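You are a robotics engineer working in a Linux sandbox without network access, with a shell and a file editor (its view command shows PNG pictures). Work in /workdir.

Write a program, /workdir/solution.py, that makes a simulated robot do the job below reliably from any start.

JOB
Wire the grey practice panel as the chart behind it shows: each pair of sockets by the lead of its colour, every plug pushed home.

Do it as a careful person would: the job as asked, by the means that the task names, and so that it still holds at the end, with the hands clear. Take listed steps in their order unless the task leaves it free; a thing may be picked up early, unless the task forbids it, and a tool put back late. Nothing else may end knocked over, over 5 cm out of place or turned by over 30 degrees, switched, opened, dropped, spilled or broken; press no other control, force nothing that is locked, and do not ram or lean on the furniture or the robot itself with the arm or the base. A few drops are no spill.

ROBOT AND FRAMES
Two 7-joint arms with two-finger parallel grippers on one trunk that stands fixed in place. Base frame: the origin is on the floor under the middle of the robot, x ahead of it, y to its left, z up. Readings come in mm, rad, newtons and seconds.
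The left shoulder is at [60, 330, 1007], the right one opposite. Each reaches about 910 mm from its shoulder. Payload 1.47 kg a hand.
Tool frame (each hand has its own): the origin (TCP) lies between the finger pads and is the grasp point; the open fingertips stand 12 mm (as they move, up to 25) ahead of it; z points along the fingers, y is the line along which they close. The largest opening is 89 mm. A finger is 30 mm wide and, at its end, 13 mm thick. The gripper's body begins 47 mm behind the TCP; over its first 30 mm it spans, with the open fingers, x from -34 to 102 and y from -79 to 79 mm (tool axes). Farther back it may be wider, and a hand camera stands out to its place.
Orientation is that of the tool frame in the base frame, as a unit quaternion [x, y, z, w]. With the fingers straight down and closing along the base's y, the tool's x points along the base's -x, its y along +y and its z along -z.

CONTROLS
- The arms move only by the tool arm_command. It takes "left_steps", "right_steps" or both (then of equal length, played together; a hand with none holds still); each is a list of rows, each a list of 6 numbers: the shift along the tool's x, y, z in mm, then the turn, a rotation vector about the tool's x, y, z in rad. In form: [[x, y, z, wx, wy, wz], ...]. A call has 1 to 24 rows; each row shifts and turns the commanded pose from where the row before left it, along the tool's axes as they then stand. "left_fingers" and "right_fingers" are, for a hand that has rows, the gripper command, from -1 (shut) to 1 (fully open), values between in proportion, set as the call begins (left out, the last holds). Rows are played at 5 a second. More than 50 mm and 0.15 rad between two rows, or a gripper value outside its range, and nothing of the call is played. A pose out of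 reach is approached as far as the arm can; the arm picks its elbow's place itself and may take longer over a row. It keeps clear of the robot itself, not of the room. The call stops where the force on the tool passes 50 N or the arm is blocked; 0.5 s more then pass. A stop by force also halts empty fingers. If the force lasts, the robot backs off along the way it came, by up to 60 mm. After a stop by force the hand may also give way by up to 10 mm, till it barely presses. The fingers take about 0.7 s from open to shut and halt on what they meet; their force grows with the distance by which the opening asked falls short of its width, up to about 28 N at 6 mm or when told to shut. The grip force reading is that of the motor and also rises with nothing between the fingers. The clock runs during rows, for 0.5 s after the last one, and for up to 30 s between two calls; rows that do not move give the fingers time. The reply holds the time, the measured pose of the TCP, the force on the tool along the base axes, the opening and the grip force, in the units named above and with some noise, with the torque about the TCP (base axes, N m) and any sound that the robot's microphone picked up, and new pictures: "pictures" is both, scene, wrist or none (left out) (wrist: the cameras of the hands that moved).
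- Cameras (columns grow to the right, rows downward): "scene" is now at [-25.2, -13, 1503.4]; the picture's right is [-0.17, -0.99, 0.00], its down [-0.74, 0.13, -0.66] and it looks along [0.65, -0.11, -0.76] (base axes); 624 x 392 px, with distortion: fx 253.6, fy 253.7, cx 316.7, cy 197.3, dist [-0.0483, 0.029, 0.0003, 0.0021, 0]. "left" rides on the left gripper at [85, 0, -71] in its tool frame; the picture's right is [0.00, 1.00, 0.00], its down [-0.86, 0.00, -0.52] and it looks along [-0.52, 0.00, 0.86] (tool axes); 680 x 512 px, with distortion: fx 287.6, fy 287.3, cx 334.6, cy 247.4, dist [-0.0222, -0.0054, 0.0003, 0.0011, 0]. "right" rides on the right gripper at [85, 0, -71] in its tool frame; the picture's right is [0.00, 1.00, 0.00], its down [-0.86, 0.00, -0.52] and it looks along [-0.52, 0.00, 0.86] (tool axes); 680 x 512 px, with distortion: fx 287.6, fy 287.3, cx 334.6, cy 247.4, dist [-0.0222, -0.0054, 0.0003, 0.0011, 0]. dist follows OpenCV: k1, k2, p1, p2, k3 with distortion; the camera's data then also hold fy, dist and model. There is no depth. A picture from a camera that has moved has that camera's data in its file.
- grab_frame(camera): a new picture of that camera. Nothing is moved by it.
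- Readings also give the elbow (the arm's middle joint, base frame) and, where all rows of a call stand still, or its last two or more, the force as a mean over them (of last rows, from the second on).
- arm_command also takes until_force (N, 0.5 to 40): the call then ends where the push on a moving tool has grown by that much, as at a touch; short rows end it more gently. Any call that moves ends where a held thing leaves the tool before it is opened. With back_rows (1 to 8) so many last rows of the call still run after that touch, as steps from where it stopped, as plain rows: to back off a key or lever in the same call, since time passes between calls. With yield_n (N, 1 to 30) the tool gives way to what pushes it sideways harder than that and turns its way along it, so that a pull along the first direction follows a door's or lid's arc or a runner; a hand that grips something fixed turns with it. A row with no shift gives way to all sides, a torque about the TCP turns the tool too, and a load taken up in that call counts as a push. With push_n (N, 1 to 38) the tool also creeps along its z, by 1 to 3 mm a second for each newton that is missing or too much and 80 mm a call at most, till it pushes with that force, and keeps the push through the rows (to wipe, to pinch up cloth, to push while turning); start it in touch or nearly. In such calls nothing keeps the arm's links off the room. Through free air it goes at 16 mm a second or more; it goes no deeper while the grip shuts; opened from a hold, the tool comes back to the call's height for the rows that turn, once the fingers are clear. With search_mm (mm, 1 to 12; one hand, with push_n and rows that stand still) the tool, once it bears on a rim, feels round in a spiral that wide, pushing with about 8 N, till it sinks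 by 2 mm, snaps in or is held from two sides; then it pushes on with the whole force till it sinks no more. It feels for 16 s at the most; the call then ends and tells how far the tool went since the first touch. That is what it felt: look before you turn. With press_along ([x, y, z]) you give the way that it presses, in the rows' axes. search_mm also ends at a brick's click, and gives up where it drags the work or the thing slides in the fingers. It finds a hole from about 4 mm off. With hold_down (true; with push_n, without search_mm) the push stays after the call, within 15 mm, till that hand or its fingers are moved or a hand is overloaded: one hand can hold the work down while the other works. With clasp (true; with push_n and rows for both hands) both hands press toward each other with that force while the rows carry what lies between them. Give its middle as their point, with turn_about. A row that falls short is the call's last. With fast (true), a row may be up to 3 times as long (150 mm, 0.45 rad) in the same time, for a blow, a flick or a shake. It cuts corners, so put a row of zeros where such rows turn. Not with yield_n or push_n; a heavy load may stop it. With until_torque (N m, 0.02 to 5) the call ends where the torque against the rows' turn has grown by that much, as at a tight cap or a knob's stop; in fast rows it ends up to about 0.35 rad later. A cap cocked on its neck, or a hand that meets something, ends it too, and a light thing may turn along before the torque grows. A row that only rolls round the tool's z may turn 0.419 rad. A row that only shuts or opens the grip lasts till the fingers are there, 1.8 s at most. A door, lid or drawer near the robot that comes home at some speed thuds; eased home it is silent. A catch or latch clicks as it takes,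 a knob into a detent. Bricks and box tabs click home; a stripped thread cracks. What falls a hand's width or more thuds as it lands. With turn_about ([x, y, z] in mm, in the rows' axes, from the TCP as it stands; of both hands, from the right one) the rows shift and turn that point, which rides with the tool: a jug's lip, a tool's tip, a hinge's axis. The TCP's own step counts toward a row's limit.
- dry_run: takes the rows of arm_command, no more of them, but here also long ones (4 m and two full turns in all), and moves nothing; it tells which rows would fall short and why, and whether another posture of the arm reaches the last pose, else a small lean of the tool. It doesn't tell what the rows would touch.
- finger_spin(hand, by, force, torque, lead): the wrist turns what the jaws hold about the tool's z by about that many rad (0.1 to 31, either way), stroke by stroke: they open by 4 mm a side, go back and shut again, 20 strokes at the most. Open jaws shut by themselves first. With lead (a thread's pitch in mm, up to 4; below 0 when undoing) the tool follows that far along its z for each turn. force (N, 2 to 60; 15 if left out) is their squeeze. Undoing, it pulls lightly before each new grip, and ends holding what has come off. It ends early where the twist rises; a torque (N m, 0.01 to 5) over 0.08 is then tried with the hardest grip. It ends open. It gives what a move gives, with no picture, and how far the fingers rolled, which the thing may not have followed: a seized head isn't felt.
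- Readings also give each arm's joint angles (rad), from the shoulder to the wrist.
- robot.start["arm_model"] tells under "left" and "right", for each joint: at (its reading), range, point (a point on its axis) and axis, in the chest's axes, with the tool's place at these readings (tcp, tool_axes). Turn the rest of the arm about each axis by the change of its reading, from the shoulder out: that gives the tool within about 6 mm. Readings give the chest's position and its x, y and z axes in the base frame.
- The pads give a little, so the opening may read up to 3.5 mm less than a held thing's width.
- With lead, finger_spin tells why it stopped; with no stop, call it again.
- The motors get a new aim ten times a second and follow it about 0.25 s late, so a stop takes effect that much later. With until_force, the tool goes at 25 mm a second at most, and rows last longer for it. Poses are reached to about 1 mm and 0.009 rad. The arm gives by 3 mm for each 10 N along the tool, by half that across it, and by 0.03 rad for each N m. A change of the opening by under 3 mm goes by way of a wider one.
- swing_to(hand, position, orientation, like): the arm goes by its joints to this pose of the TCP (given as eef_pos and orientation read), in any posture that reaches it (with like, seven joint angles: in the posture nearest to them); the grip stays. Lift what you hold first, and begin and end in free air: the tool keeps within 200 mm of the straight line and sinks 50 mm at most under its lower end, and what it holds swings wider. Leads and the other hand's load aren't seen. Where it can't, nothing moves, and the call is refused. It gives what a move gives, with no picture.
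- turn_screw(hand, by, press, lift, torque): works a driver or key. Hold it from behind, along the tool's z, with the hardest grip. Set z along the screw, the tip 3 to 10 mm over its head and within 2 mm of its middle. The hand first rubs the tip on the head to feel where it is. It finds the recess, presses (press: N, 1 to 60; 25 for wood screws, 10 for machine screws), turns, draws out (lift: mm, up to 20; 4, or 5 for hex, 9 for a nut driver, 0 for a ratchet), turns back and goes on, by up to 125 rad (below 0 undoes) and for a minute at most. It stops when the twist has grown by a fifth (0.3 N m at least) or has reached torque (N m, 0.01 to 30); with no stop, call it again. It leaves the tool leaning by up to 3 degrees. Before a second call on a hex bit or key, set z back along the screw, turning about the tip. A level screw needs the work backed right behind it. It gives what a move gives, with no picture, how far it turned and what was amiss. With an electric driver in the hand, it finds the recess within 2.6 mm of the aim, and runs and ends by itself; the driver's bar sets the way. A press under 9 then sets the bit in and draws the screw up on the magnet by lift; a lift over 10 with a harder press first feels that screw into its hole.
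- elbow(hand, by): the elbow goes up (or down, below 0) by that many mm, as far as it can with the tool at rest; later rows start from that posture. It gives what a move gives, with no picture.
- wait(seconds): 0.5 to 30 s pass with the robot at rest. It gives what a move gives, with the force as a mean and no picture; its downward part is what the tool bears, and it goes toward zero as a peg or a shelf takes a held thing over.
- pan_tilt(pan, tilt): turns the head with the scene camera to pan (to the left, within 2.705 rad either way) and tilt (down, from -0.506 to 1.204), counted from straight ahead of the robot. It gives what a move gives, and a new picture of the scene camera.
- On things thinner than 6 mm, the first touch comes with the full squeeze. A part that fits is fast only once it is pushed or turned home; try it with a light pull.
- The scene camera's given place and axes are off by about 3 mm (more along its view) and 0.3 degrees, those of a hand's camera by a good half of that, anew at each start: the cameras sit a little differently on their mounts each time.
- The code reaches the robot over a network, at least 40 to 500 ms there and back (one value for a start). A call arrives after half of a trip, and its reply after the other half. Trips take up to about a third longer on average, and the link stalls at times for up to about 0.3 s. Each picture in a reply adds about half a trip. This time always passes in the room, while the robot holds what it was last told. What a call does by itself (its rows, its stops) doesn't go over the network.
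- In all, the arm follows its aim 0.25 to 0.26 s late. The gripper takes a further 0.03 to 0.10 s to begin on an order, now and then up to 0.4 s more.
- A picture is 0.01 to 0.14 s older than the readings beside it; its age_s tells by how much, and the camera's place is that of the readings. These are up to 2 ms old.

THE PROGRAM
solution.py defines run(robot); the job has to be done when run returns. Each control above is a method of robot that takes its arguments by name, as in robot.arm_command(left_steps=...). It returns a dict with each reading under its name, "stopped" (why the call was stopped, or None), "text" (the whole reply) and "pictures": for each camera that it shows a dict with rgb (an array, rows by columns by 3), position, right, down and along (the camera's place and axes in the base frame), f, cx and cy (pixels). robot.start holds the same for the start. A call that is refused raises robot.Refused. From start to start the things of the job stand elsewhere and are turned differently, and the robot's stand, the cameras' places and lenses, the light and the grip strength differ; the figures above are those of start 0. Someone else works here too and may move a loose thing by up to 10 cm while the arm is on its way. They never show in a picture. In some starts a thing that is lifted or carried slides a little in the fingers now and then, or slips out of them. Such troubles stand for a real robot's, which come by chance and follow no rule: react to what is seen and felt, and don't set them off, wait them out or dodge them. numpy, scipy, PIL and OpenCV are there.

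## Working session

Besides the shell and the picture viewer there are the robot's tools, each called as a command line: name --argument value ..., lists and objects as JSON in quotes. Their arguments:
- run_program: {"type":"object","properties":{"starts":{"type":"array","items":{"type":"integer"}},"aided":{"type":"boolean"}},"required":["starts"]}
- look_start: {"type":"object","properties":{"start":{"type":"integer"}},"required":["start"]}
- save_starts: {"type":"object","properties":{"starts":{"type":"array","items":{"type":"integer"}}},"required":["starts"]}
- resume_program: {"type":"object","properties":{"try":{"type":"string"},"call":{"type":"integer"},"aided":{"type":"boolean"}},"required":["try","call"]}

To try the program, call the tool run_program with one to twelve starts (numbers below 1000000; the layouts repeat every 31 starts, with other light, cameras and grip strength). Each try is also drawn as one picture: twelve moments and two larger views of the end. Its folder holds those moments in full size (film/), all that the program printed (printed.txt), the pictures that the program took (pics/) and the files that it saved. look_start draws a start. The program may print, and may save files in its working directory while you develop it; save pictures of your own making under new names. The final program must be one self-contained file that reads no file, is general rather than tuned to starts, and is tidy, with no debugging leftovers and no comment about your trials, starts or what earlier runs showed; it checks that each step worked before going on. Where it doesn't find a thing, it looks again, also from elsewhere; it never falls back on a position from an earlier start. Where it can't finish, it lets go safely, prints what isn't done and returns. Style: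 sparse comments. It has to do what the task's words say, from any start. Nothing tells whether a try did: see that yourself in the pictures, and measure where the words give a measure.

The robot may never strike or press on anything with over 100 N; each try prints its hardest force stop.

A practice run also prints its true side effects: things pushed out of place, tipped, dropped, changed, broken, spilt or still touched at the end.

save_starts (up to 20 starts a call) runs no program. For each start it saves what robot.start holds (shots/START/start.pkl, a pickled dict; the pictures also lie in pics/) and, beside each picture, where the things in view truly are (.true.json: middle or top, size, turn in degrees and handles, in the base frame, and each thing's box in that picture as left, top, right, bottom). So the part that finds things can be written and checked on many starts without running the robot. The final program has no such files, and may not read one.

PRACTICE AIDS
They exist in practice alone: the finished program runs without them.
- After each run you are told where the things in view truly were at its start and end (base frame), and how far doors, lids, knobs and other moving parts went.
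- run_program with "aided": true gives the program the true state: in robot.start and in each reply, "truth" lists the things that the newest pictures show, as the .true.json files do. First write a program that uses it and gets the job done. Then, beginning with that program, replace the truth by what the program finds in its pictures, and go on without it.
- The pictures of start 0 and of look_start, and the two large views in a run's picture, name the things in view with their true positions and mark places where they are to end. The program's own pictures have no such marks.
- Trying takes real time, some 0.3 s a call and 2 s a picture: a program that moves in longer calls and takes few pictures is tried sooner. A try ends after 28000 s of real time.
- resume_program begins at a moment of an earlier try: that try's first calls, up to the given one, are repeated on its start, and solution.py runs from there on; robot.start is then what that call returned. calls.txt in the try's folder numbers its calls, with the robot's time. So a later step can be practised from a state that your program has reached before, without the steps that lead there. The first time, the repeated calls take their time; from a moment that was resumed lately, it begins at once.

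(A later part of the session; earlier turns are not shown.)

```bash
cd /workdir && sed -n 420,1000p solution.py
```

```text
def outline_score(views, k, centre, axis, count=None, slack=2.5):
    """From 1 for a plug that fits every outline down to -1; unseen parts count for little."""
    total = weight = 0
    for view in views:
        misfit, known = outline_misfit(view, k, centre, axis, count)
        total = total + (known * (1 - 2 * np.minimum(misfit ** 2 / slack, 1))).sum(-1)
        weight = weight + (.25 + .75 * known).sum(-1)
    return total / weight


class Plug:
    def __init__(self, colour, centre, axis, score=0.):
        self.colour, self.centre, self.axis, self.score = colour, centre, axis, score
        self.heading = float(heading_of(axis))
        self.tilt = float(np.degrees(np.arcsin(axis[2])))

    def merit(self):
        return self.score - .004 * abs(self.tilt)

    def at(self, along):
        return self.centre + np.multiply.outer(along, self.axis)

    def distance(self, points, back=TAIL):
        along = np.clip((points - self.centre) @ self.axis, back, FRONT)
        return np.linalg.norm(points - self.at(along), axis=-1)

    def refitted(self, views, hold=(.05,) * 5):
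        """The pose that best fits the views; hold weighs moves ahead, aside and up, then turn and tilt."""
        left = direction(self.heading + 90)
        frame = np.array([self.axis, left, np.cross(self.axis, left)])

        def pose(p):
            return self.centre + p[..., :3] @ frame, unit(self.axis + p[..., 3:] @ frame[1:] / 20)

        def misfit(p):
            parts = [np.multiply(*outline_misfit(view, self.colour, *pose(p))) for view in views]
            return np.concatenate(parts, -1)

        p, stiffness = np.zeros(5), np.diag(np.square(hold))
        for _ in range(15):
            here, *near = misfit(p + np.r_[np.zeros((1, 5)), .3 * np.eye(5), -.3 * np.eye(5)])
            slopes = np.clip((np.array(near[:5]) - near[5:]) / .6, -2.5, 2.5)
            weighted = slopes / (1 + (here / .9) ** 2)
            step = np.linalg.solve(weighted @ slopes.T + stiffness + .2 * np.eye(5),
                                   weighted @ here + stiffness @ p)
            p = p - np.clip(step, -2, 2)
            if np.abs(step).max() < .03:
                break
        centre, axis = pose(p)
        return Plug(self.colour, centre, axis, float(outline_score(views, self.colour, centre, axis)))

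    def shows_in(self, view):
        near = self.refitted([view], (.3, .3, 2, 1, 2))
        return outline_score([view], self.colour, near.centre, near.axis, slack=5) > .3


def held_plug(view, centre, axes):
    """How far a plug between the fingers has slipped ahead and aside, and how far its pin has risen."""
    along, across = np.arange(-46, 36, .25), np.arange(-10, 10.1, .25)
    rgb = view.colours(centre + grid(-along, across, [0]).reshape(len(along), -1, 3) @ axes.T)
    core = np.ix_(np.abs(along + 8) < 8, np.abs(across) < 4)
    tint = rgb - rgb.mean(-1, keepdims=True)
    own = unit(tint[core].mean((0, 1)))
    strength = tint @ own / (rgb.mean(-1) + 6)
    inside = np.clip(4 * strength / max(np.median(strength[core]), .3) - 1.5, 0, 1)

    # A cable of a like colour may cross before it.
    off_hue = np.degrees(np.arccos(np.clip(unit(tint) @ own, -1, 1)))
    inside *= np.clip((15 - off_hue) / 6, along[:, None] < 12, 1)
    widths = .25 * inside.sum(1)
    barrel = np.median(widths[core[0]])
    if not 10 < barrel < 17:
        return None
    front = along[(widths < 6) & (along > -8)].min(initial=99)
    rear = along[(widths < barrel - 3) & (along < -8)].max(initial=-99)
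    nose = inside[np.abs(along - front + 8) < 4].sum(0)

    # The camera looks at it from behind, so a plug that points up looks longer.
    longer = front - rear - (SEEN_FRONT - SEEN_REAR)
    if not -5.5 < rear - SEEN_REAR < 8 or abs(longer) > 7:
        return None
    return rear - SEEN_REAR, nose @ across / nose.sum(), 1.5 * (longer - np.clip(longer, -.4, .4))


def dark_band(view, panel, socket, k, aside):
    """How much wider the dark band between a plug's front and its socket's rim looks than it should."""
    ahead, middle = panel.axes[0], panel.socket(socket)
    sight = unit(middle - view.origin)
    side = unit(np.cross(ahead, sight))
    top = np.cross(side, ahead) * -np.sign(np.cross(side, ahead) @ sight)
    barrel, disc = np.sqrt(np.square([BARREL, DISC]) - aside ** 2)
    due = (disc - barrel) * (sight @ ahead) / -(sight @ top)
    along = np.arange(-10, min(due, 9) + 6, .25)
    line = middle + aside * side + barrel * top + np.outer(along, ahead)
    uv = view.project(line)[0]
    if due > 7 or view.hidden[view.pixel(uv)].any() or view.label[view.pixel(uv[0])] != k:
        return None
    rgb = view.colours(line)
    colour = rgb[:12].mean(0)
    tint = colour - colour.mean()
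    plug = rgb @ tint / (tint @ tint)
    rest = rgb - np.outer(plug, colour)
    face = rest.mean(1) / max(rest[-6:].mean(), 1) * (plug < .7)
    if plug[-8:].max() > .2 or rest.std(1).max() > .25 * tint.std():
        return None
    return float(.25 * (1 - np.clip(2 * plug - .5, 0, 1) - np.clip(2.5 * face - 1, 0, 1)).sum() - due)


def follow_cable(points, plug):
    """Places along the cable that leaves a plug, each with the way to it."""
    here, onward, way, places = plug.at(TAIL), -plug.axis, 0., []
    while way < LENGTH:
        ahead = (points - here) @ onward
        aside = np.linalg.norm((points - here - np.outer(ahead, onward)) * [1, 1, .7], axis=1)
        cost = np.where((ahead > 6) & (ahead < 50) & (aside < 4 + .5 * ahead), ahead + 3 * aside, np.inf)
        if not np.isfinite(cost).any():
            break
        step = points[np.linalg.norm(points - points[cost.argmin()], axis=1) < 4].mean(0) - here
        here, onward, way = here + step, unit(unit(step) + .3 * onward), way + np.linalg.norm(step)
        places.append((way, here))
    return places


def half_course(points, plug):
    """A lead's line from a plug to its middle; where it is lost from sight, it is taken to run straight on."""
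    places = [(0, plug.at(FRONT)), (0, plug.at(TAIL))]
    places += [(way, place) for way, place in follow_cable(points, plug) if way < LENGTH / 2 - 3]
    (_, before), (way, last) = places[-2:]
    middle = last + unit(last - before) * [1, 1, 0] * max(LENGTH / 2 - 15 - way, .5)
    return np.array([place for _, place in places] + [middle])


def largest_piece(view, k, place, radius):
    """The area of the largest unbroken patch of a colour about a place."""
    uv, depth = view.project(place)
    near = np.zeros(view.label.shape, np.uint8)
    cv2.circle(near, tuple(uv.round().astype(int).tolist()), round(radius * view.focal[0] / depth), 1, -1)
    stats = cv2.connectedComponentsWithStats(near * (view.label == k), connectivity=4)[2]
    return stats[1:, cv2.CC_STAT_AREA].max(initial=0)


def crossings(course, other):
    """Where two lines cross as seen from above, in order along the first."""
    steps, other_steps = np.diff(course, axis=0), np.diff(other, axis=0)
    gaps = other[:-1] - course[:-1, None]
    turn = np.cross(steps[:, None], other_steps)[..., 2] + 1e-9
    s, t = np.cross(gaps, other_steps)[..., 2] / turn, np.cross(gaps, steps[:, None])[..., 2] / turn
    return [course[i] + s[i, j] * steps[i] for i, j in np.argwhere((s >= 0) & (s < 1) & (t >= 0) & (t < 1))]


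def behind_panel(view, panel, points):
    on_the_way = points + np.array([12, 25, 45, 70, 100])[:, None, None] * unit(view.origin - points)
    return (on_the_way[..., 2] < panel.floor(on_the_way, -3)).any(0)


def ridge(view, k):
    """Pixels on the middle lines of a colour's patches, with the patches' half widths."""
    inside = cv2.GaussianBlur(np.maximum(view.field(k)[0], 0), (0, 0), .8)
    found = []
    for axis in (0, 1):
        before, after = np.roll(inside, 1, axis), np.roll(inside, -1, axis)
        bend = 2 * inside - before - after
        rows, cols = np.nonzero((inside >= before) & (inside > after) & (bend > .15)
                                & (view.label == k) & ~view.hidden)
        uv = np.c_[cols, rows].astype(float)
        uv[:, 1 - axis] += ((after - before) / 2)[rows, cols] / bend[rows, cols]
        found.append(np.c_[uv, inside[rows, cols]][(rows + cols) % 2 == 0])
    found = np.concatenate(found)
    return found[:, :2], found[:, 2]


def trace_lead(views, panel, k, within):
    """Points on a lead's middle line that the views agree on, and its radius at each."""
    heights = np.arange(TABLE + 1, TABLE + 150, 1.)
    points, radii = [np.zeros((0, 3))], [np.zeros(0)]
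    for view in views:
        uv, half = ridge(view, k)
        rays = view.rays(uv)
        rays, half = rays[rays[:, 2] < -.2], half[rays[:, 2] < -.2]
        trial = view.origin + rays[:, None] * ((heights - view.origin[2]) / rays[:, 2:])[..., None]
        radius = half[:, None] * ((trial - view.origin) @ view.axes[2]) / view.focal[0]
        allowed = (heights > panel.floor(trial)) & within(trial) & (radius < 11)
        score, matches = -.008 * (trial[..., 2] - TABLE), 0
        for other in views:
            if other is not view:
                uv, depth = other.project(trial)
                signed, unsure = other.field(k)
                inside = bilinear(signed, uv)
                known = ~unsure[other.pixel(uv)]
                low = allowed & known & (heights < TABLE + 20) & (inside < -.5)
                known[low] = ~behind_panel(other, panel, trial[low])
                allowed &= ~known | (inside > -.8)
                matches = matches + known
                score = score + known * (1 + np.minimum(inside * depth / other.focal[0], radius + 1))
        score = np.where(allowed & (matches > 0), score, -9)
        rows = np.nonzero(score.max(1, initial=-9) > 0)[0]
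        best = score[rows].argmax(1)
        points.append(trial[rows, best])
        radii.append(radius[rows, best])
    points, radii = np.concatenate(points), np.concatenate(radii)
    if len(points) < 12:
        return points[:0], radii[:0]
    apart, near = cKDTree(points).query(points, 12)
    close = (apart < 5)[..., None]
    keep = close.sum((1, 2)) >= 4
    return ((points[near] * close).sum(1) / close.sum(1))[keep], radii[keep]


def plug_near(views, panel, k, seed):
    """The plug that best explains the outlines about a point; one lying flat is the likelier."""
    views = [view for view in views if not behind_panel(view, panel, seed[None])[0]]
    if len(views) < 2:
        return None
    turns = grid(np.arange(0, 360, 12.), [-70, -45, -25, -10, 0, 10, 25, 45, 70], np.arange(-15, 10, 4.))
    axes = direction(turns[:, 0], turns[:, 1])
    centres = seed - turns[:, 2:] * axes
    rough = outline_score(views, k, centres, axes, count=8, slack=12)
    fits = []
    for group in (turns[:, 1] == 0, turns[:, 1] != 0):
        likely = np.argsort(-rough - 9 * group)[:60]
        best = likely[outline_score(views, k, centres[likely], axes[likely], slack=8).argmax()]
        hold = (.05, .05, .05, .05, 1.5 if turns[best, 1] == 0 else .05)
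        fits.append(Plug(k, centres[best], axes[best]).refitted(views, hold))
        if fits[0].score > .8:
            break
    return max(fits, key=Plug.merit)


def find_plugs(views, panel, k, points, radii, known):
    """A colour's plugs other than the known ones, tried wherever its lead is as thick as a plug."""
    rank = np.where(radii > 3.4, 9 - np.abs(radii - BARREL), 0) * (len(known) < 2)
    for plug in known:
        rank[plug.distance(points) < 9] = 0
    plugs = []
    for _ in range(8):
        if not rank.any():
            break
        seed = points[rank.argmax()]
        rank[np.linalg.norm(points - seed, axis=1) < 12] = 0
        plug = plug_near(views, panel, k, seed)
        if plug and plug.merit() > .35 and plug.centre[2] > TABLE + 3:
            plugs.append(plug)
            if plug.merit() > .6:
                rank[plug.distance(points) < 11] = 0
    distinct = list(known)
    for plug in sorted(plugs, key=Plug.merit, reverse=True):
        if all(other.distance(plug.centre) > 9 for other in distinct):
            distinct.append(plug)
    return distinct[len(known):2]


SHOULDERS = {'left': np.array([60., 330.]), 'right': np.array([60., -330.])}
SHUT, OPEN = 0., 20.
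POSTURE = [-.18, -.71, 0, 2.47, 0, 1.39, -2.28]     # parked: elbow up, wrist clear of its stop


def tool_axes(yaw, pitch=0.):
    """Fingers down and the camera behind them, then pitched forward and turned by yaw."""
    return Rotation.from_euler('ZY', [yaw, 180 - pitch], degrees=True).as_matrix()


class Pose:
    def __init__(self, point, yaw=0., pitch=0.):
        self.point, self.yaw, self.pitch = np.array(point, float), float(yaw), float(pitch)

    def shifted(self, shift):
        return Pose(self.point + shift, self.yaw, self.pitch)

    def at_height(self, z):
        return Pose([*self.point[:2], z], self.yaw, self.pitch)


class Hand:
    """One arm. Its yaw is counted without wrapping, as the wrist can turn more than half a turn."""

    def __init__(self, robot, side, readings):
        self.robot, self.side, self.readings = robot, side, readings
        self.outward = 1 if side == 'left' else -1
        self.mount = np.zeros(6)
        self.yaw = 0.

    def read(self, name):
        return self.readings[f'{self.side}_{name}']

    @property
    def axes(self):
        return Rotation.from_quat(self.read('orientation')).as_matrix()

    @property
    def pose(self):
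        _, across, along = self.axes.T
        yaw = self.yaw + wrap(heading_of(across) - 90 - self.yaw)
        return Pose(self.read('eef_pos'), yaw, np.degrees(np.arctan2(along @ direction(yaw), -along[2])))

    def off(self, pose):
        return float(np.linalg.norm(self.pose.point - pose.point))

    def rows(self, path, step, turn):
        last, axes, rows = self.pose, self.axes, []
        for goal in path:
            change = np.array([goal.yaw - last.yaw, goal.pitch - last.pitch])
            shift = goal.point - last.point
            count = int(np.ceil(max(np.linalg.norm(shift) / step, np.linalg.norm(change) / turn, .1)))
            for i in range(1, count + 1):
                new = tool_axes(*(change * i / count + [last.yaw, last.pitch]))
                rows.append([*(shift / count @ axes), *Rotation.from_matrix(axes.T @ new).as_rotvec()])
                axes = new
            last = goal
        return np.array(rows).reshape(-1, 6)

    def play(self, rows, opening=None, **options):
        for first in range(0, len(rows), 24):
            order = {f'{self.side}_steps': np.asarray(rows[first:first + 24], float).tolist()}
            if opening is not None:
                order[f'{self.side}_fingers'] = opening / 44.5 - 1
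            reply = self.robot.arm_command(**order, **options)
            self.readings.update(reply)
            self.yaw = self.pose.yaw
            if reply['stopped']:
                break
        return reply

    def move(self, *path, step=40., rest=1, opening=None, **options):
        """Follows the path; tells whether it got through without a stop."""
        rows = np.r_[self.rows(path, step, 6.5), np.zeros((rest, 6))]
        reply = self.play(rows, opening, **options)
        return not reply['stopped']

    def settle(self, goal, within=1., **options):
        """Takes out what is left of the way to a pose."""
        for _ in range(3):
            turn = Rotation.from_matrix(self.axes.T @ tool_axes(goal.yaw, goal.pitch)).magnitude()
            if self.off(goal) < within and turn < .015:
                break
            if not self.move(goal, step=10, rest=0, **options):
                return False
        return self.off(goal) < within + 1.5

    def grip(self, opening):
        self.play(np.zeros((3, 6)), opening)
        return self.read('grip_width')

    def reaches(self, *path):
        answer = self.robot.dry_run(**{f'{self.side}_steps': self.rows(path, 1000, 45).tolist()})
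        return 'fall short' not in answer['text']

    def distance(self, point):
        return float(np.linalg.norm(point[:2] - SHOULDERS[self.side]))

    def yaw_for(self, point, heading):
        """The heading as a yaw on the side to which the wrist is free to turn."""
        bearing = heading_of(point[..., :2] - SHOULDERS[self.side])
        return bearing + self.outward * ((self.outward * (heading - bearing) + 32) % 360 - 32)

    def pulled_in(self, pose, reach=640.):
        """The pose, brought sideways toward the shoulder if it is too far from it."""
        ahead = pose.point[0] - SHOULDERS[self.side][0]
        room = np.sqrt(max(reach ** 2 - ahead ** 2, 0))
        middle = SHOULDERS[self.side][1]
        return pose.shifted([0, np.clip(pose.point[1], middle - room, middle + room) - pose.point[1], 0])

    def look(self):
        reply = self.robot.grab_frame(camera=self.side)
        return View(reply['pictures'][self.side], self.pose.point, self.axes,
                    max(self.read('grip_width'), 0), self.mount)

    def look_from(self, pose, opening=SHUT):
        self.move(pose, rest=3, opening=opening)
        return self.look()

    def rise(self, z=TABLE + 200):
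        if self.pose.point[2] < z - 10:
            self.move(self.pose.at_height(z), step=25, rest=0)

    def way_up(self):
        """Straight up past the plugs, then on without stretching the arm further."""
        clear, top = (self.pose.at_height(max(self.pose.point[2], TABLE + z)) for z in (138, 190))
        inward = unit(np.r_[SHOULDERS[self.side] - top.point[:2], 0])
        return clear, top.shifted(inward * max(self.distance(top.point) - 675, 0))

    def awkward(self):
        """Whether the shoulder has wound up, or the elbow has bent backward or swung out toward a wall."""
        shoulder, joints = SHOULDERS[self.side], self.read('joint angles')
        outward = direction(heading_of(self.pose.point[:2] - shoulder) + 90 * self.outward)[:2]
        return abs(joints[0]) > 1.9 or joints[3] < .25 or (self.read('elbow')[:2] - shoulder) @ outward > 200

    def swing(self, pose, posture):
        """Goes by the joints; tells whether the robot would."""
        orientation = Rotation.from_matrix(tool_axes(pose.yaw)).as_quat()
        try:
            self.readings.update(self.robot.swing_to(hand=self.side, position=pose.point.tolist(),
                                                     orientation=orientation.tolist(), like=list(posture)))
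        except self.robot.Refused:
            return False
        self.yaw = pose.yaw
        return True

    def unwind(self):
        """Turns the shoulder half round, with the hand where it is, if it is nearing its stop."""
        if self.read('joint angles')[0] > 1.6:
            self.rise(TABLE + 250)
            first, second, third, *others = self.read('joint angles')
            if self.pose.point[2] > TABLE + 230:
                self.swing(self.pose, [first - np.pi, -second, third + np.pi, *others])

    def park(self):
        home = Pose([330, 380 * self.outward, TABLE + 290], 60 * self.outward)
        if np.abs(np.subtract(self.read('joint angles'), POSTURE)).max() > .2:
            self.rise(TABLE + 250)
            if not self.swing(home, POSTURE):
                self.move(home, rest=0)


HOME = 13.                  # a plug's middle stands so far before the face when it is home
BACK, REACH = 8.5, 19.5     # the TCP's place behind and above a held plug's middle
TIP, PAD_HALF, PAD = 25., 15., 7.
CARRY = TABLE + 118
FLIGHT = TABLE + 372        # a lead held this high by one plug hangs clear of the table
HANG = 58.                  # its other plug then hangs so far behind the TCP


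class Bench:
    """The work place: the table before the panel as first seen, between its tapes."""

    def __init__(self, panel, tapes):
        self.front, self.tapes, self.margin = panel, tapes, 15.

    def beyond(self, points):
        sides = [(points - point) @ normal for point, normal in self.tapes]
        return np.max(sides + [np.abs(self.front.local(points)[..., 1]) - 400], 0)


class Scene:
    """What a set of views shows of the leads."""

    def __init__(self, views, panel, bench, wiring, snapped):
        self.views, self.panel, self.bench, self.wiring = views, panel, bench, wiring
        self.seated, self.loose, self.leads = {}, {}, {}
        for k, sockets in wiring.items():
            self.leads[k], radii = trace_lead(views, panel, k, self.possible)
            found = {socket: self.plug_in(socket, k, socket in snapped) for socket in sockets}
            found = {socket: plug for socket, plug in found.items() if plug}
            self.seated.update(found)
            self.loose[k] = find_plugs(views, panel, k, self.leads[k], radii, list(found.values()))
        self.plugs = [*self.seated.values(), *itertools.chain(*self.loose.values())]

    def possible(self, points):
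        x, y, z = np.moveaxis(self.panel.local(points), -1, 0)
        ceiling = np.where(np.abs(y) < HALF_WIDTH + 25, np.clip(125 + .45 * x, 40, 150), 35)
        return (z < ceiling) & (x > -340) & (x < DEPTH + 40) & (self.bench.beyond(points) < self.bench.margin)

    def plug_in(self, socket, k, expected):
        """The plug of this colour in a socket, if there is one."""
        ahead = self.panel.axes[0]
        centres = self.panel.socket(socket) - np.outer(HOME + np.arange(-2, 15), ahead)
        scores = outline_score(self.views, k, centres, np.tile(ahead, (len(centres), 1)), slack=5)
        plug = Plug(k, centres[scores.argmax()], ahead).refitted(self.views, (.05, .7, .7, .7, .7))
        if plug.score > .4 and np.abs(self.panel.axes @ (plug.centre - centres[0]))[1:].max() < 4:
            return plug
        plug, shown = Plug(k, centres[2], ahead), []
        for view in self.views:
            pixel = view.pixel(view.project(plug.at(np.linspace(REAR, FRONT - 4, 8)))[0])
            shown += list((view.label[pixel] == k)[~view.field(k)[1][pixel]])
        return plug if expected and (len(shown) < 5 or np.mean(shown) > .6) else None

    def gap(self, socket):
        return (self.panel.socket(socket) - self.seated[socket].centre) @ self.panel.axes[0] - HOME

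    def excess(self):
        """How far each seated plug stands out beyond the usual, where its front can be seen."""
        bands = {}
        for socket, plug in self.seated.items():
            found = [dark_band(view, self.panel, socket, plug.colour, aside)
                     for view in self.views for aside in (-2.5, 0, 2.5)]
            found = [band for band in found if band is not None]
            if len(found) > 1:
                bands[socket] = np.median(found)
        usual = np.clip(np.median([1.1, *bands.values()]), .4, 1.5)
        return {socket: band - usual for socket, band in bands.items()}

    def across(self, point):
        return self.panel.local(point)[1]

    def course(self, plugs):
        return np.concatenate([half_course(self.leads[plug.colour], plug)[::way] for plug, way in zip(plugs, (1, -1))])

    def snags(self, plug):
        """How badly each other loose lead would be caught up if a lead were lifted by this plug."""
        own = self.course(sorted(self.loose[plug.colour], key=lambda end: end is not plug))
        snags = dict.fromkeys(self.loose, 0.)
        for k, plugs in self.loose.items():
            if plugs and k != plug.colour:
                below = [sum(largest_piece(view, k, place, 7) - largest_piece(view, plug.colour, place, 7)
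                             for view in self.views) > 0 for place in crossings(own, self.course(plugs))]

                # Passing under a lead and then over it hooks it; the other way round, it slips out.
                snags[k] = sum(under * (.3 if all(below[n:]) else 1.3) for n, under in enumerate(below))
        return snags

    def finished(self):
        return [k for k, sockets in self.wiring.items() if set(sockets) <= set(self.seated)]

    def fenced(self, point):
        """Whether a place lies within a finished loop, which a lead lifted there would take along."""
        loops = np.concatenate([self.leads[k] for k in self.finished()] + [np.zeros((0, 3))])
        ahead, aside, _ = self.panel.axes @ (loops - point).T
        return np.sum((ahead < -10) & (np.abs(aside) < 6)) > 5

    def others(self, k):
        return np.concatenate([points for colour, points in self.leads.items() if colour != k])

    def barrels(self, but=None):
        spines = [plug.at(np.arange(REAR - 3, FRONT, 4)) for plug in self.plugs if plug is not but]
        return np.concatenate(spines + [np.zeros((0, 3))])

    def pins(self, but=None):
        spines = [plug.at(np.arange(FRONT + 3, PIN, 2)) for plug in self.plugs if plug is not but]
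        return np.concatenate(spines + [np.zeros((0, 3))])


def frame_of(pose):
    return np.array([direction(pose.yaw), direction(pose.yaw + 90), UP])


def about(pose, points):
    """The points near a pose as ahead of it, left of it, and their heights."""
    q = (points - pose.point * [1, 1, 0]) @ frame_of(pose).T
    return q[(np.abs(q[:, 0] + 30) < 140) & (np.abs(q[:, 1]) < 80)]


def crowding(points, places, half):
    """From 0 to 1, how far points reach into an upright shaft standing on each place."""
    places = np.atleast_2d(places)
    inside = (half - np.abs(points[:, :2] - places[:, None, :2])).min(-1, initial=99)
    reach = np.clip(np.minimum(inside, points[:, 2] - places[:, None, 2]) / 3.5, 0, 1)
    return np.sort(np.c_[reach, np.zeros((len(places), 3))], 1)[:, -3:].mean(1)


def fouls_panel(panel, pose, shifts):
    """Whether the gripper would meet the panel or its upper plugs, at each shift from a pose."""
    axes = tool_axes(pose.yaw, pose.pitch)
    fingers = np.r_[grid((-15, 0, 15), (-17, 0, 17), [TIP]), grid((-9, 9), (-27, 27), [0])]
    body = grid(np.linspace(-34, 102, 6), np.linspace(-58, 58, 5), [-47])
    fingers, body = ((part @ axes.T + pose.point) + shifts[:, None] for part in (fingers, body))
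    x, y, z = np.moveaxis(panel.local(body), -1, 0)
    upper_plugs = (x > ROWS[1][0] - 45) & (np.abs(y) < 2 * PITCH + 10) & (z < ROWS[1][1] + 9)
    return ((fingers[..., 2] < panel.floor(fingers, 3) - .5).any(1)
            | (upper_plugs | (body[..., 2] < panel.floor(body, 3) + 2)).any(1))


class Grip:
    """Where the fingers close on a lead, and the way in and out past the other cables."""

    def __init__(self, scene, k, target, heading, tilt=0., plug=None):
        self.colour, self.target, self.plug, self.tether = k, target, plug, LENGTH
        panel, own = scene.panel, scene.leads[k]
        line = plug or Plug(k, target, direction(heading, tilt))
        own = own[line.distance(own, -45) > 9] if plug else own[np.linalg.norm(own - target, axis=1) > 24]
        soft = np.r_[scene.others(k), own, scene.pins(plug)]
        self.pose = Pose(target, heading, np.clip(tilt, -25, 25))
        half = np.array([PAD_HALF + 3, OPEN / 2 + PAD + 1.5])

        # Beside a close neighbour, the near finger keeps close to the plug.
        beside = about(self.pose, scene.barrels(plug))
        beside = beside[(np.abs(beside[:, 0]) < half[0]) & (np.abs(beside[:, 2] - target[2]) < 12), 1]
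        left, right = (np.min(side * beside, where=side * beside > 0, initial=28) for side in (1, -1))
        self.pose = self.pose.shifted(np.clip(left - right, -2.8, 2.8) * direction(heading + 90))

        # The fingertips stop just above the table, or above a cable that passes under them.
        level = max(TABLE + 4.5, target[2] - 2)
        lying = crowding(about(self.pose, soft[soft[:, 2] < level]), [0, 0, target[2] - 14], half - 1)[0] > .5
        lowest = panel.floor(target) + (1 if plug else .3)
        along = tool_axes(heading, self.pose.pitch)[:, 2]
        clearance = -TIP * along[2] + PAD_HALF * abs(np.sin(np.radians(self.pose.pitch)))
        self.pose = self.pose.shifted(-along * max(REACH + 2.8 * lying, (lowest + clearance - target[2]) / -along[2]))
        tips = self.pose.point[2] - clearance

        soft, own = about(self.pose, soft[soft[:, 2] >= level]), about(self.pose, own)
        hard = about(self.pose, scene.barrels(plug)) + [0, 0, 5]
        low, high = max(tips, TABLE + 5), max(tips, line.at([REAR, FRONT])[:, 2].max() + BARREL + 2.5)
```

```bash
cd /workdir && sed -n 1000,1320p solution.py
```

```text
        low, high = max(tips, TABLE + 5), max(tips, line.at([REAR, FRONT])[:, 2].max() + BARREL + 2.5)
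        entries = np.array([[0, 0, tips]])
        if plug:
            entries = np.r_[entries, grid(np.arange(-120, 50, 4), [0], [low]),
                            grid(np.arange(-60, 61, 6), np.arange(-42, 43, 6), [high])]
        shifts = np.c_[entries[:, :2], entries[:, 2] - tips] @ frame_of(self.pose)
        length = np.linalg.norm(entries[:, :2], axis=1)
        cost = crowding(soft, entries - [0, 0, 2.5], half) + 9 * fouls_panel(panel, self.pose, shifts)
        cost += .1 * (length > 0) + .003 * length + .1 * (entries[:, 0] > 0) + .1 * (entries[:, 2] > low)
        for level in np.unique(entries[:, 2]):
            cost[entries[:, 2] == level] += crowding(soft[soft[:, 2] < level + 1.5], [0, 0, tips - 2.5], half)
        swept = [entries * [share, share, 1] for share in np.linspace(0, 1, 5)]
        cost += 1.5 * np.max([crowding(hard, places, half + [2.5, 5]) for places in swept], 0)
        cost += .6 * np.max([crowding(own, places, half) for places in swept], 0)
        best = cost.argmin()
        self.cost = (cost[best] + 1.5 * crowding(hard, [0, 0, tips], half + 2.5)[0] + (.15 if plug else 1) * lying
                     + 9 * fouls_panel(panel, self.pose, np.zeros((1, 3)))[0])
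        self.entry = self.pose.shifted(shifts[best])
        self.over = self.pose.shifted(shifts[best, 2] * UP)

        # Before it is lifted, the plug is drawn back from under what hangs over its front.
        draws = np.arange(0, 45, 5.) * (plug is not None and entries[best, 0] <= 0)
        fronts = np.c_[entries[best, 0] + 26 - draws, 0 * draws + entries[best, 1], 0 * draws + target[2]]
        draw = draws[(crowding(soft, fronts, np.array([18, 11])) + .005 * draws).argmin()]
        self.exit = self.entry.shifted(UP - draw * direction(heading))

    def turn_to(self, yaw):
        self.pose.yaw = self.entry.yaw = self.over.yaw = self.exit.yaw = yaw
        return self


def grip_on(scene, plug):
    if abs(plug.tilt) < 4 and plug.centre[2] < TABLE + BARREL + 2:
        centre, tilt = np.r_[plug.centre[:2], TABLE + BARREL], 0.
    else:
        centre, tilt = plug.centre, plug.tilt
    target = centre - BACK * direction(plug.heading, tilt)
    return Grip(scene, plug.colour, target, plug.heading, tilt, plug)


def cable_grips(scene, k, plug):
    """Pinches on the cable near a loose plug or, if none is seen, far from the seated one."""
    points, grips = scene.leads[k], []
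    seated = [scene.seated[socket] for socket in scene.wiring[k] if socket in scene.seated]
    if plug:
        places = follow_cable(points, plug)
    else:
        places = [(LENGTH - way, place) for end in seated for way, place in follow_cable(points, end)]
    for way, place in places[::2]:
        near = points[np.linalg.norm(points - place, axis=1) < 13]
        if way > 150 or len(near) < 12 or any(other.distance(place) < 19 for other in seated + scene.loose[k]):
            continue
        _, spread, axes = np.linalg.svd(near - near.mean(0), full_matrices=False)
        if spread[1] < .3 * spread[0] and abs(axes[0, 2]) < .6:
            for along in (axes[0], -axes[0]):
                grips.append(Grip(scene, k, near.mean(0), float(heading_of(along))))
                grips[-1].cost += .005 * abs(way - 25)
                grips[-1].tether = LENGTH - way
    return grips


def free_spot(scene, grip, hands, socket, yaw=None):
    """Where to lay a plug down: in the clear, in the hands' reach, and within its lead's length."""
    front, k = scene.bench.front, grip.colour
    turns = np.arange(-60, 61, 30) + front.heading if yaw is None else [yaw]
    trials = grid(np.arange(-190, -70, 12.), np.arange(-300, 301, 12.), turns)
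    spots, axes = front.world(trials * [1, 1, 0]) * [1, 1, 0] + TABLE * UP, direction(trials[:, 2])
    spines = spots[:, None] + np.linspace(-30, 36, 6)[:, None] * axes[:, None]
    room = cKDTree(np.r_[scene.others(k), scene.barrels(), [UP]][:, :2]).query(spines[..., :2])[0].min(1)
    cost = 2 * np.clip(1 - room / 36, 0, 1) + 9 * (scene.bench.beyond(spines).max(1) > -20)
    cost += 9 * (scene.panel.floor(spines, 30) > TABLE).any(1) + .002 * np.abs(trials[:, 0] + 160)
    cost += .003 * np.abs(wrap(trials[:, 2] - front.heading))
    cost += .001 * np.linalg.norm(spots - scene.panel.socket(socket), axis=1)
    for hand in hands:
        cost += .05 * np.maximum(np.linalg.norm(spots[:, :2] - SHOULDERS[hand.side], axis=1) - 680, 0)
    for end in scene.wiring[k]:
        if end in scene.seated:
            span = np.linalg.norm(spots - 20 * axes - scene.seated[end].at(TAIL), axis=1)
            cost += .03 * np.maximum(span - grip.tether * 2 / 3, 0)
    cost += 9 * np.abs(hands[0].yaw_for(spots, trials[:, 2]) - trials[:, 2]) / 360 * (yaw is None)
    return Pose(spots[cost.argmin()], trials[cost.argmin(), 2])


def way_to_socket(scene, k, near, otherwise):
    """The way down to a pose before a socket: past the cables there, or in from beneath one that hugs the face."""
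    soft = about(near, scene.others(k))
    shafts = grid([0, *range(-32, -81, -8)], np.arange(-36, 37, 4.), [near.point[2] - TIP])
    beneath = shafts[:, 0] < 0
    cost = (crowding(soft, shafts, np.array([20, 17])) + 3 * crowding(soft, shafts + [28, 0, 0], np.array([16, 10]))
            + .1 * (shafts[:, 1] != 0) + np.abs(shafts) @ [.003, .006, 0] + 1.1 * beneath)
    best = np.argmin(cost + 9 * otherwise * (beneath == beneath[cost.argmin()]))
    across = soft[(np.abs(soft[:, 0] - 20) < 25) & (np.abs(soft[:, 1]) < 8) & (soft[:, 2] > TABLE + 20), 2]
    dip = np.clip(near.point[2] - REACH + BARREL + 5 - across.min(initial=np.inf), 9, 17)
    low = near.shifted(-dip * UP * beneath[best])
    down = low.shifted(shafts[best, :2] @ frame_of(near)[:2])
    return [down.at_height(max(CARRY, near.point[2] + 22)), down, *[low] * int(beneath[best]), near]


def best_order(scene, leads):
    """The order in which the fewest leads must be drawn from under others, or from under finished loops."""
    ends, finished = {k: [] for k in leads}, [k for k in scene.wiring if k not in leads]
    spans = {k: sorted(scene.across(scene.panel.socket(socket)) for socket in sockets)
             for k, sockets in scene.wiring.items()}
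    for plug in itertools.chain(*(scene.loose[k] for k in leads)):
        x, y, _ = scene.panel.local(plug.centre)
        loops = {k for k, (low, high) in spans.items() if x > -140 and low - 15 < y < high + 15}
        ends[plug.colour].append((loops, scene.snags(plug), abs(y)))

    def cost(order):
        total = 0.
        for n, k in enumerate(order):
            costs = [.25 * len(loops & {*finished, *order[:n]}) ** 1.5 + sum(snags[later] for later in order[n + 1:])
                     - n * aside / 5000 for loops, snags, aside in ends[k]] or [-n / 15]
            total += min(costs) + .3 * max(costs)
        return total

    return min(itertools.permutations(leads), key=cost)


def flight(scene, grip, hand):
    """Cost and way of lifting a lead clear by one plug and setting its other plug down well before the panel."""
    panel, yaw = scene.panel, hand.yaw_for(grip.pose.point, grip.pose.yaw)
    lower, upper = (scene.across(panel.socket(socket)) for socket in scene.wiring[grip.colour])
    x, y, _ = panel.local(half_course(scene.leads[grip.colour], grip.plug)[-1])
    lift = Pose(panel.world([max(x, -230), y, 0]) + HANG * direction(yaw), yaw)

    backs, asides = grid([-195, -185], [*range(-195, -120, 10), *range(125, 200, 10)]).T
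    spots = panel.world(np.c_[backs, lower + asides, 0 * backs])
    outward = np.outer(np.sign(asides), panel.axes[1])

    def room(points, along):
        spines = spots[:, None] + along[:, None] * outward[:, None]
        return cKDTree(np.r_[points, [UP]][:, :2]).query(spines[..., :2])[0]

    plugs = np.reshape([plug.centre for plug in scene.plugs if plug.colour != grip.colour], (-1, 3))
    reach = np.array([hand.distance(spot) for spot in spots + 30 * outward + HANG * panel.axes[0]])
    cost = (np.clip(2 - room(plugs, np.arange(-50, 41, 10.)).min(1) / 30, 0, 2)
            + 1.5 * np.clip(1 - room(scene.others(grip.colour), np.arange(REAR, FRONT + 1, 8)) / 15, 0, 1).mean(1)
            + .3 * (asides * (upper - lower) < 0) + np.abs(np.abs(asides) - 185) / 250 + (-185 - backs) / 100
            + np.maximum(reach - 602, 0) / 20 + 9 * (scene.bench.beyond(spots + 30 * outward) > -40))
    best = cost.argmin()
    back, aside = backs[best] + HANG, asides[best] + 30 * np.sign(asides[best])
    route = [(min(back, panel.local(lift.point)[0]), y, FLIGHT), (back, lower + aside, FLIGHT),
             (back, lower + aside, FLIGHT - 35), (back - 10, lower + aside / 8, TABLE + 150)]
    route = [lift.at_height(FLIGHT), *(Pose(panel.world([x, y, z - TABLE]), panel.heading) for x, y, z in route)]
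    return cost[best] / 3, [lift.at_height(TABLE + 150), *(hand.pulled_in(pose, 610) for pose in route)]


SURVEY = (((-150, 100, 220), 15), ((-150, -100, 220), 15), ((-45, 0, 220), -10))
TURNED = (((-160, 100, 220), -28, 15), ((-160, -100, 220), 28, 15), ((-60, 0, 220), 0, 0),
          ((-70, 0, 140), 0, 10))
LIGHT, PULL = 4., 4.                # N
PUSHES = (13., 18., 23.)
AIM = 1.                            # the hand sinks by this much as it pushes
HOPS = (((0, 0), (2.3, 0), (-2.3, 0), (0, 2.3), (0, -2.3), (0, -5)),      # for each row: left and up
        ((0, 0), (0, -2.3), (0, 2.3), (2.3, 0), (-2.3, 0), (0, -5)))


class Unfinished(Exception):
    pass


class Move:
    """A hand takes a lead by a grip, toward a socket; if not direct, it only lays it down nearer."""

    def __init__(self, cost, hand, grip, socket, direct, route):
        self.cost, self.hand, self.grip = cost, hand, grip
        self.socket, self.direct, self.route = socket, direct, route


class Job:
    def __init__(self, robot):
        readings = dict(robot.start)
        self.hands = [Hand(robot, side, readings) for side in SHOULDERS]
        self.hand = self.hands[1]
        self.panel = self.markings = self.bench = self.scene = None
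        self.wiring, self.order = {}, []
        self.heard, self.snapped, self.unchecked, self.put_off = set(), set(), set(), set()
        self.pushed, self.shifted, self.stuck, self.missed, self.failures = [], [], [], [], []

    def use(self, hand):
        for other in self.hands:
            if other is not hand:
                other.park()
        self.hand = hand
        return hand

    def nearest(self, point):
        return min(self.hands, key=lambda hand: hand.distance(point))

    def find_panel(self):
        for y in (0, -220, 220):
            hand = self.use(self.hands[int(y < 0)] if y else self.hand)
            view = hand.look_from(Pose([420, y, TABLE + 230], 0, 20))
            score, panel = search_panel([view], np.arange(440, 780, 2.5), y + np.arange(-300, 300, 2.5),
                                        np.arange(-30, 31.))
            if score > 4:
                self.panel = fit_panel([view], panel, lift=.3)[0]
                return
        raise Unfinished('the panel was not found')

    def set_up(self):
        for hand in self.hands:
            hand.park()
        self.find_panel()
        for hand in sorted(self.hands, key=lambda hand: hand is not self.hand):
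            views = self.calibrate(self.use(hand))
        self.bench = Bench(self.panel, find_tapes(views[:3], self.panel))
        self.markings = Markings(views, self.panel)
        for x, y, z in ((-110, 0, 360), (-150, 60, 400), (-80, -60, 340), (-180, 0, 330)):
            self.wiring = read_chart(self.look([x, y, z], 0, 55))
            if self.wiring:
                return
        raise Unfinished('the chart could not be read')

    def look(self, place, yaw, pitch):
        pose = Pose(self.panel.world(place), self.panel.heading + yaw, pitch)
        return self.hand.look_from(self.hand.pulled_in(pose))

    def calibrate(self, hand):
        for _ in range(3):
            views = [self.look(*pose) for pose in TURNED]
            mount, panel, misfit = fit_mount(views, self.panel)
            if misfit < .3:
                hand.mount, self.panel = mount, panel
                for view in views:
                    view.origin, view.axes = view.mounted(mount)
                return views
            self.find_panel()
        raise Unfinished('the sockets could not be measured')

    def follow_panel(self, views):
        likeness, panel = self.markings.follow(views, self.panel)
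        if likeness < .8:
            likeness, panel = self.markings.search(views, self.panel)
        if likeness > .7:
            self.panel = panel

    def survey(self, aside, back=65.):
        poses = [Pose(self.panel.world([x - back * (y != 0), y + aside, z]), self.panel.heading, pitch)
                 for (x, y, z), pitch in SURVEY]
        if max(self.hand.distance(pose.point) for pose in poses) > 720:
            self.use(self.nearest(poses[2].point))
        hand = self.hand
        if hand.awkward():
            hand.park()
        shift = max((hand.pulled_in(pose, 670).point - pose.point for pose in poses), key=np.linalg.norm)
        poses[:2] = sorted(poses[:2], key=lambda pose: abs(pose.point[1] - hand.pose.point[1]))
        views = [hand.look_from(pose.shifted(shift)) for pose in poses]
        for view in views:
            view.hide_tapes(self.bench.tapes)
        self.follow_panel(views)
        self.scene = scene = Scene(views, self.panel, self.bench, self.wiring, self.snapped)
        excess = scene.excess()
        flush = {socket for socket in excess if excess[socket] < min(.7 + .8 * self.pushed.count(socket), 2.3)}
        self.snapped = {socket for socket in flush | (self.snapped - set(excess))
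                        if socket in self.heard and socket in scene.seated and scene.gap(socket) < 3.5}
        self.unchecked -= set(excess)

    def open_ends(self):
        return [(k, socket) for k, sockets in self.wiring.items() for socket in sockets
                if socket not in self.snapped]

    def queue(self):
        """The leads yet to be wired, in order; one that is begun is finished first, unless it was in the way."""
        seated = {k: sum(socket in self.scene.seated for socket in sockets) for k, sockets in self.wiring.items()}
        begun, untouched = ([k for k in seated if seated[k] == count] for count in (1, 0))
        order = [*begun, *best_order(self.scene, untouched)]
        return [k for k in order if k not in self.put_off] or order

    def moves(self):
        """All that could be done next, the best first. A lead's lower plug goes in before its upper."""
        scene, moves = self.scene, []
        for rank, k in enumerate(self.order):
            socket = next(socket for socket in self.wiring[k] if socket not in scene.seated)
            base = 2 * (rank > 0) + .3 * rank
            for plug in scene.loose[k]:
                grip = grip_on(scene, plug)
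                cost = base + 1.5 * max(.75 - plug.score, 0)
                if abs(plug.tilt) < 28:
                    moves += self.by_each_hand(cost + sum(scene.snags(plug).values()), grip, socket, True)
                moves += self.by_each_hand(cost + 1.1 + abs(plug.tilt) / 100, grip, socket, False)
            for plug in (scene.loose[k] or [None]) * (rank < 2):
                for grip in cable_grips(scene, k, plug):
                    moves += self.by_each_hand(base + (1.3 if plug else 1.8), grip, socket, False)
        return sorted((move for move in moves if move.cost < 9), key=lambda move: move.cost)

    def by_each_hand(self, cost, grip, socket, direct):
        cost += grip.cost + .7 * sum(k == grip.colour and np.linalg.norm(place - grip.target) < 12
                                     for k, place in self.failures)
        cost += .2 * self.shifted.count(socket) * (not direct) + 2 * self.scene.fenced(grip.exit.point)
        ends = self.wiring[grip.colour]
        first = not any(end in self.scene.seated for end in ends)

        # A twisted lead hangs close to the face, where a later plug would pinch it.
        left, right = sorted(col for _, col in ends)
        overhangs = not first and any((0, col) not in self.scene.seated for col in range(left, right + 1))
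        moves = []
        for hand in self.hands:
            reach = hand.distance(grip.pose.point)
            if direct:
                reach = max(reach, hand.distance(self.seat(socket).point))
            if reach < 760:
                extra, route = flight(self.scene, grip, hand) if direct and first else (0, [])
                extra += max(reach - 640, 0) / 500 + .3 * (reach > 715) + .05 * (hand is not self.hand)
                turn = abs(hand.yaw_for(grip.pose.point, grip.pose.yaw) - self.panel.heading)
                extra += turn / 500 + 2 * (turn > 200 and overhangs and grip.plug is not None)
                moves.append(Move(cost + extra, hand, grip, socket, direct, route))
        return moves

    def seat(self, socket, reach=REACH):
        """The hand's pose with a held plug home in a socket."""
        return Pose(self.panel.socket(socket) + [-HOME - BACK, 0, reach] @ self.panel.axes, self.panel.heading)

    def feasible(self, move):
        hand = self.use(move.hand)
        grip = move.grip.turn_to(hand.yaw_for(move.grip.pose.point, move.grip.pose.yaw))
        path = [grip.entry.at_height(TABLE + 200), grip.entry, grip.pose, grip.exit.at_height(CARRY)]
        if move.direct:
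            seat = self.seat(move.socket)
            path += [*move.route, seat.at_height(CARRY + 25), seat.shifted(8 * self.panel.axes[0])]
```

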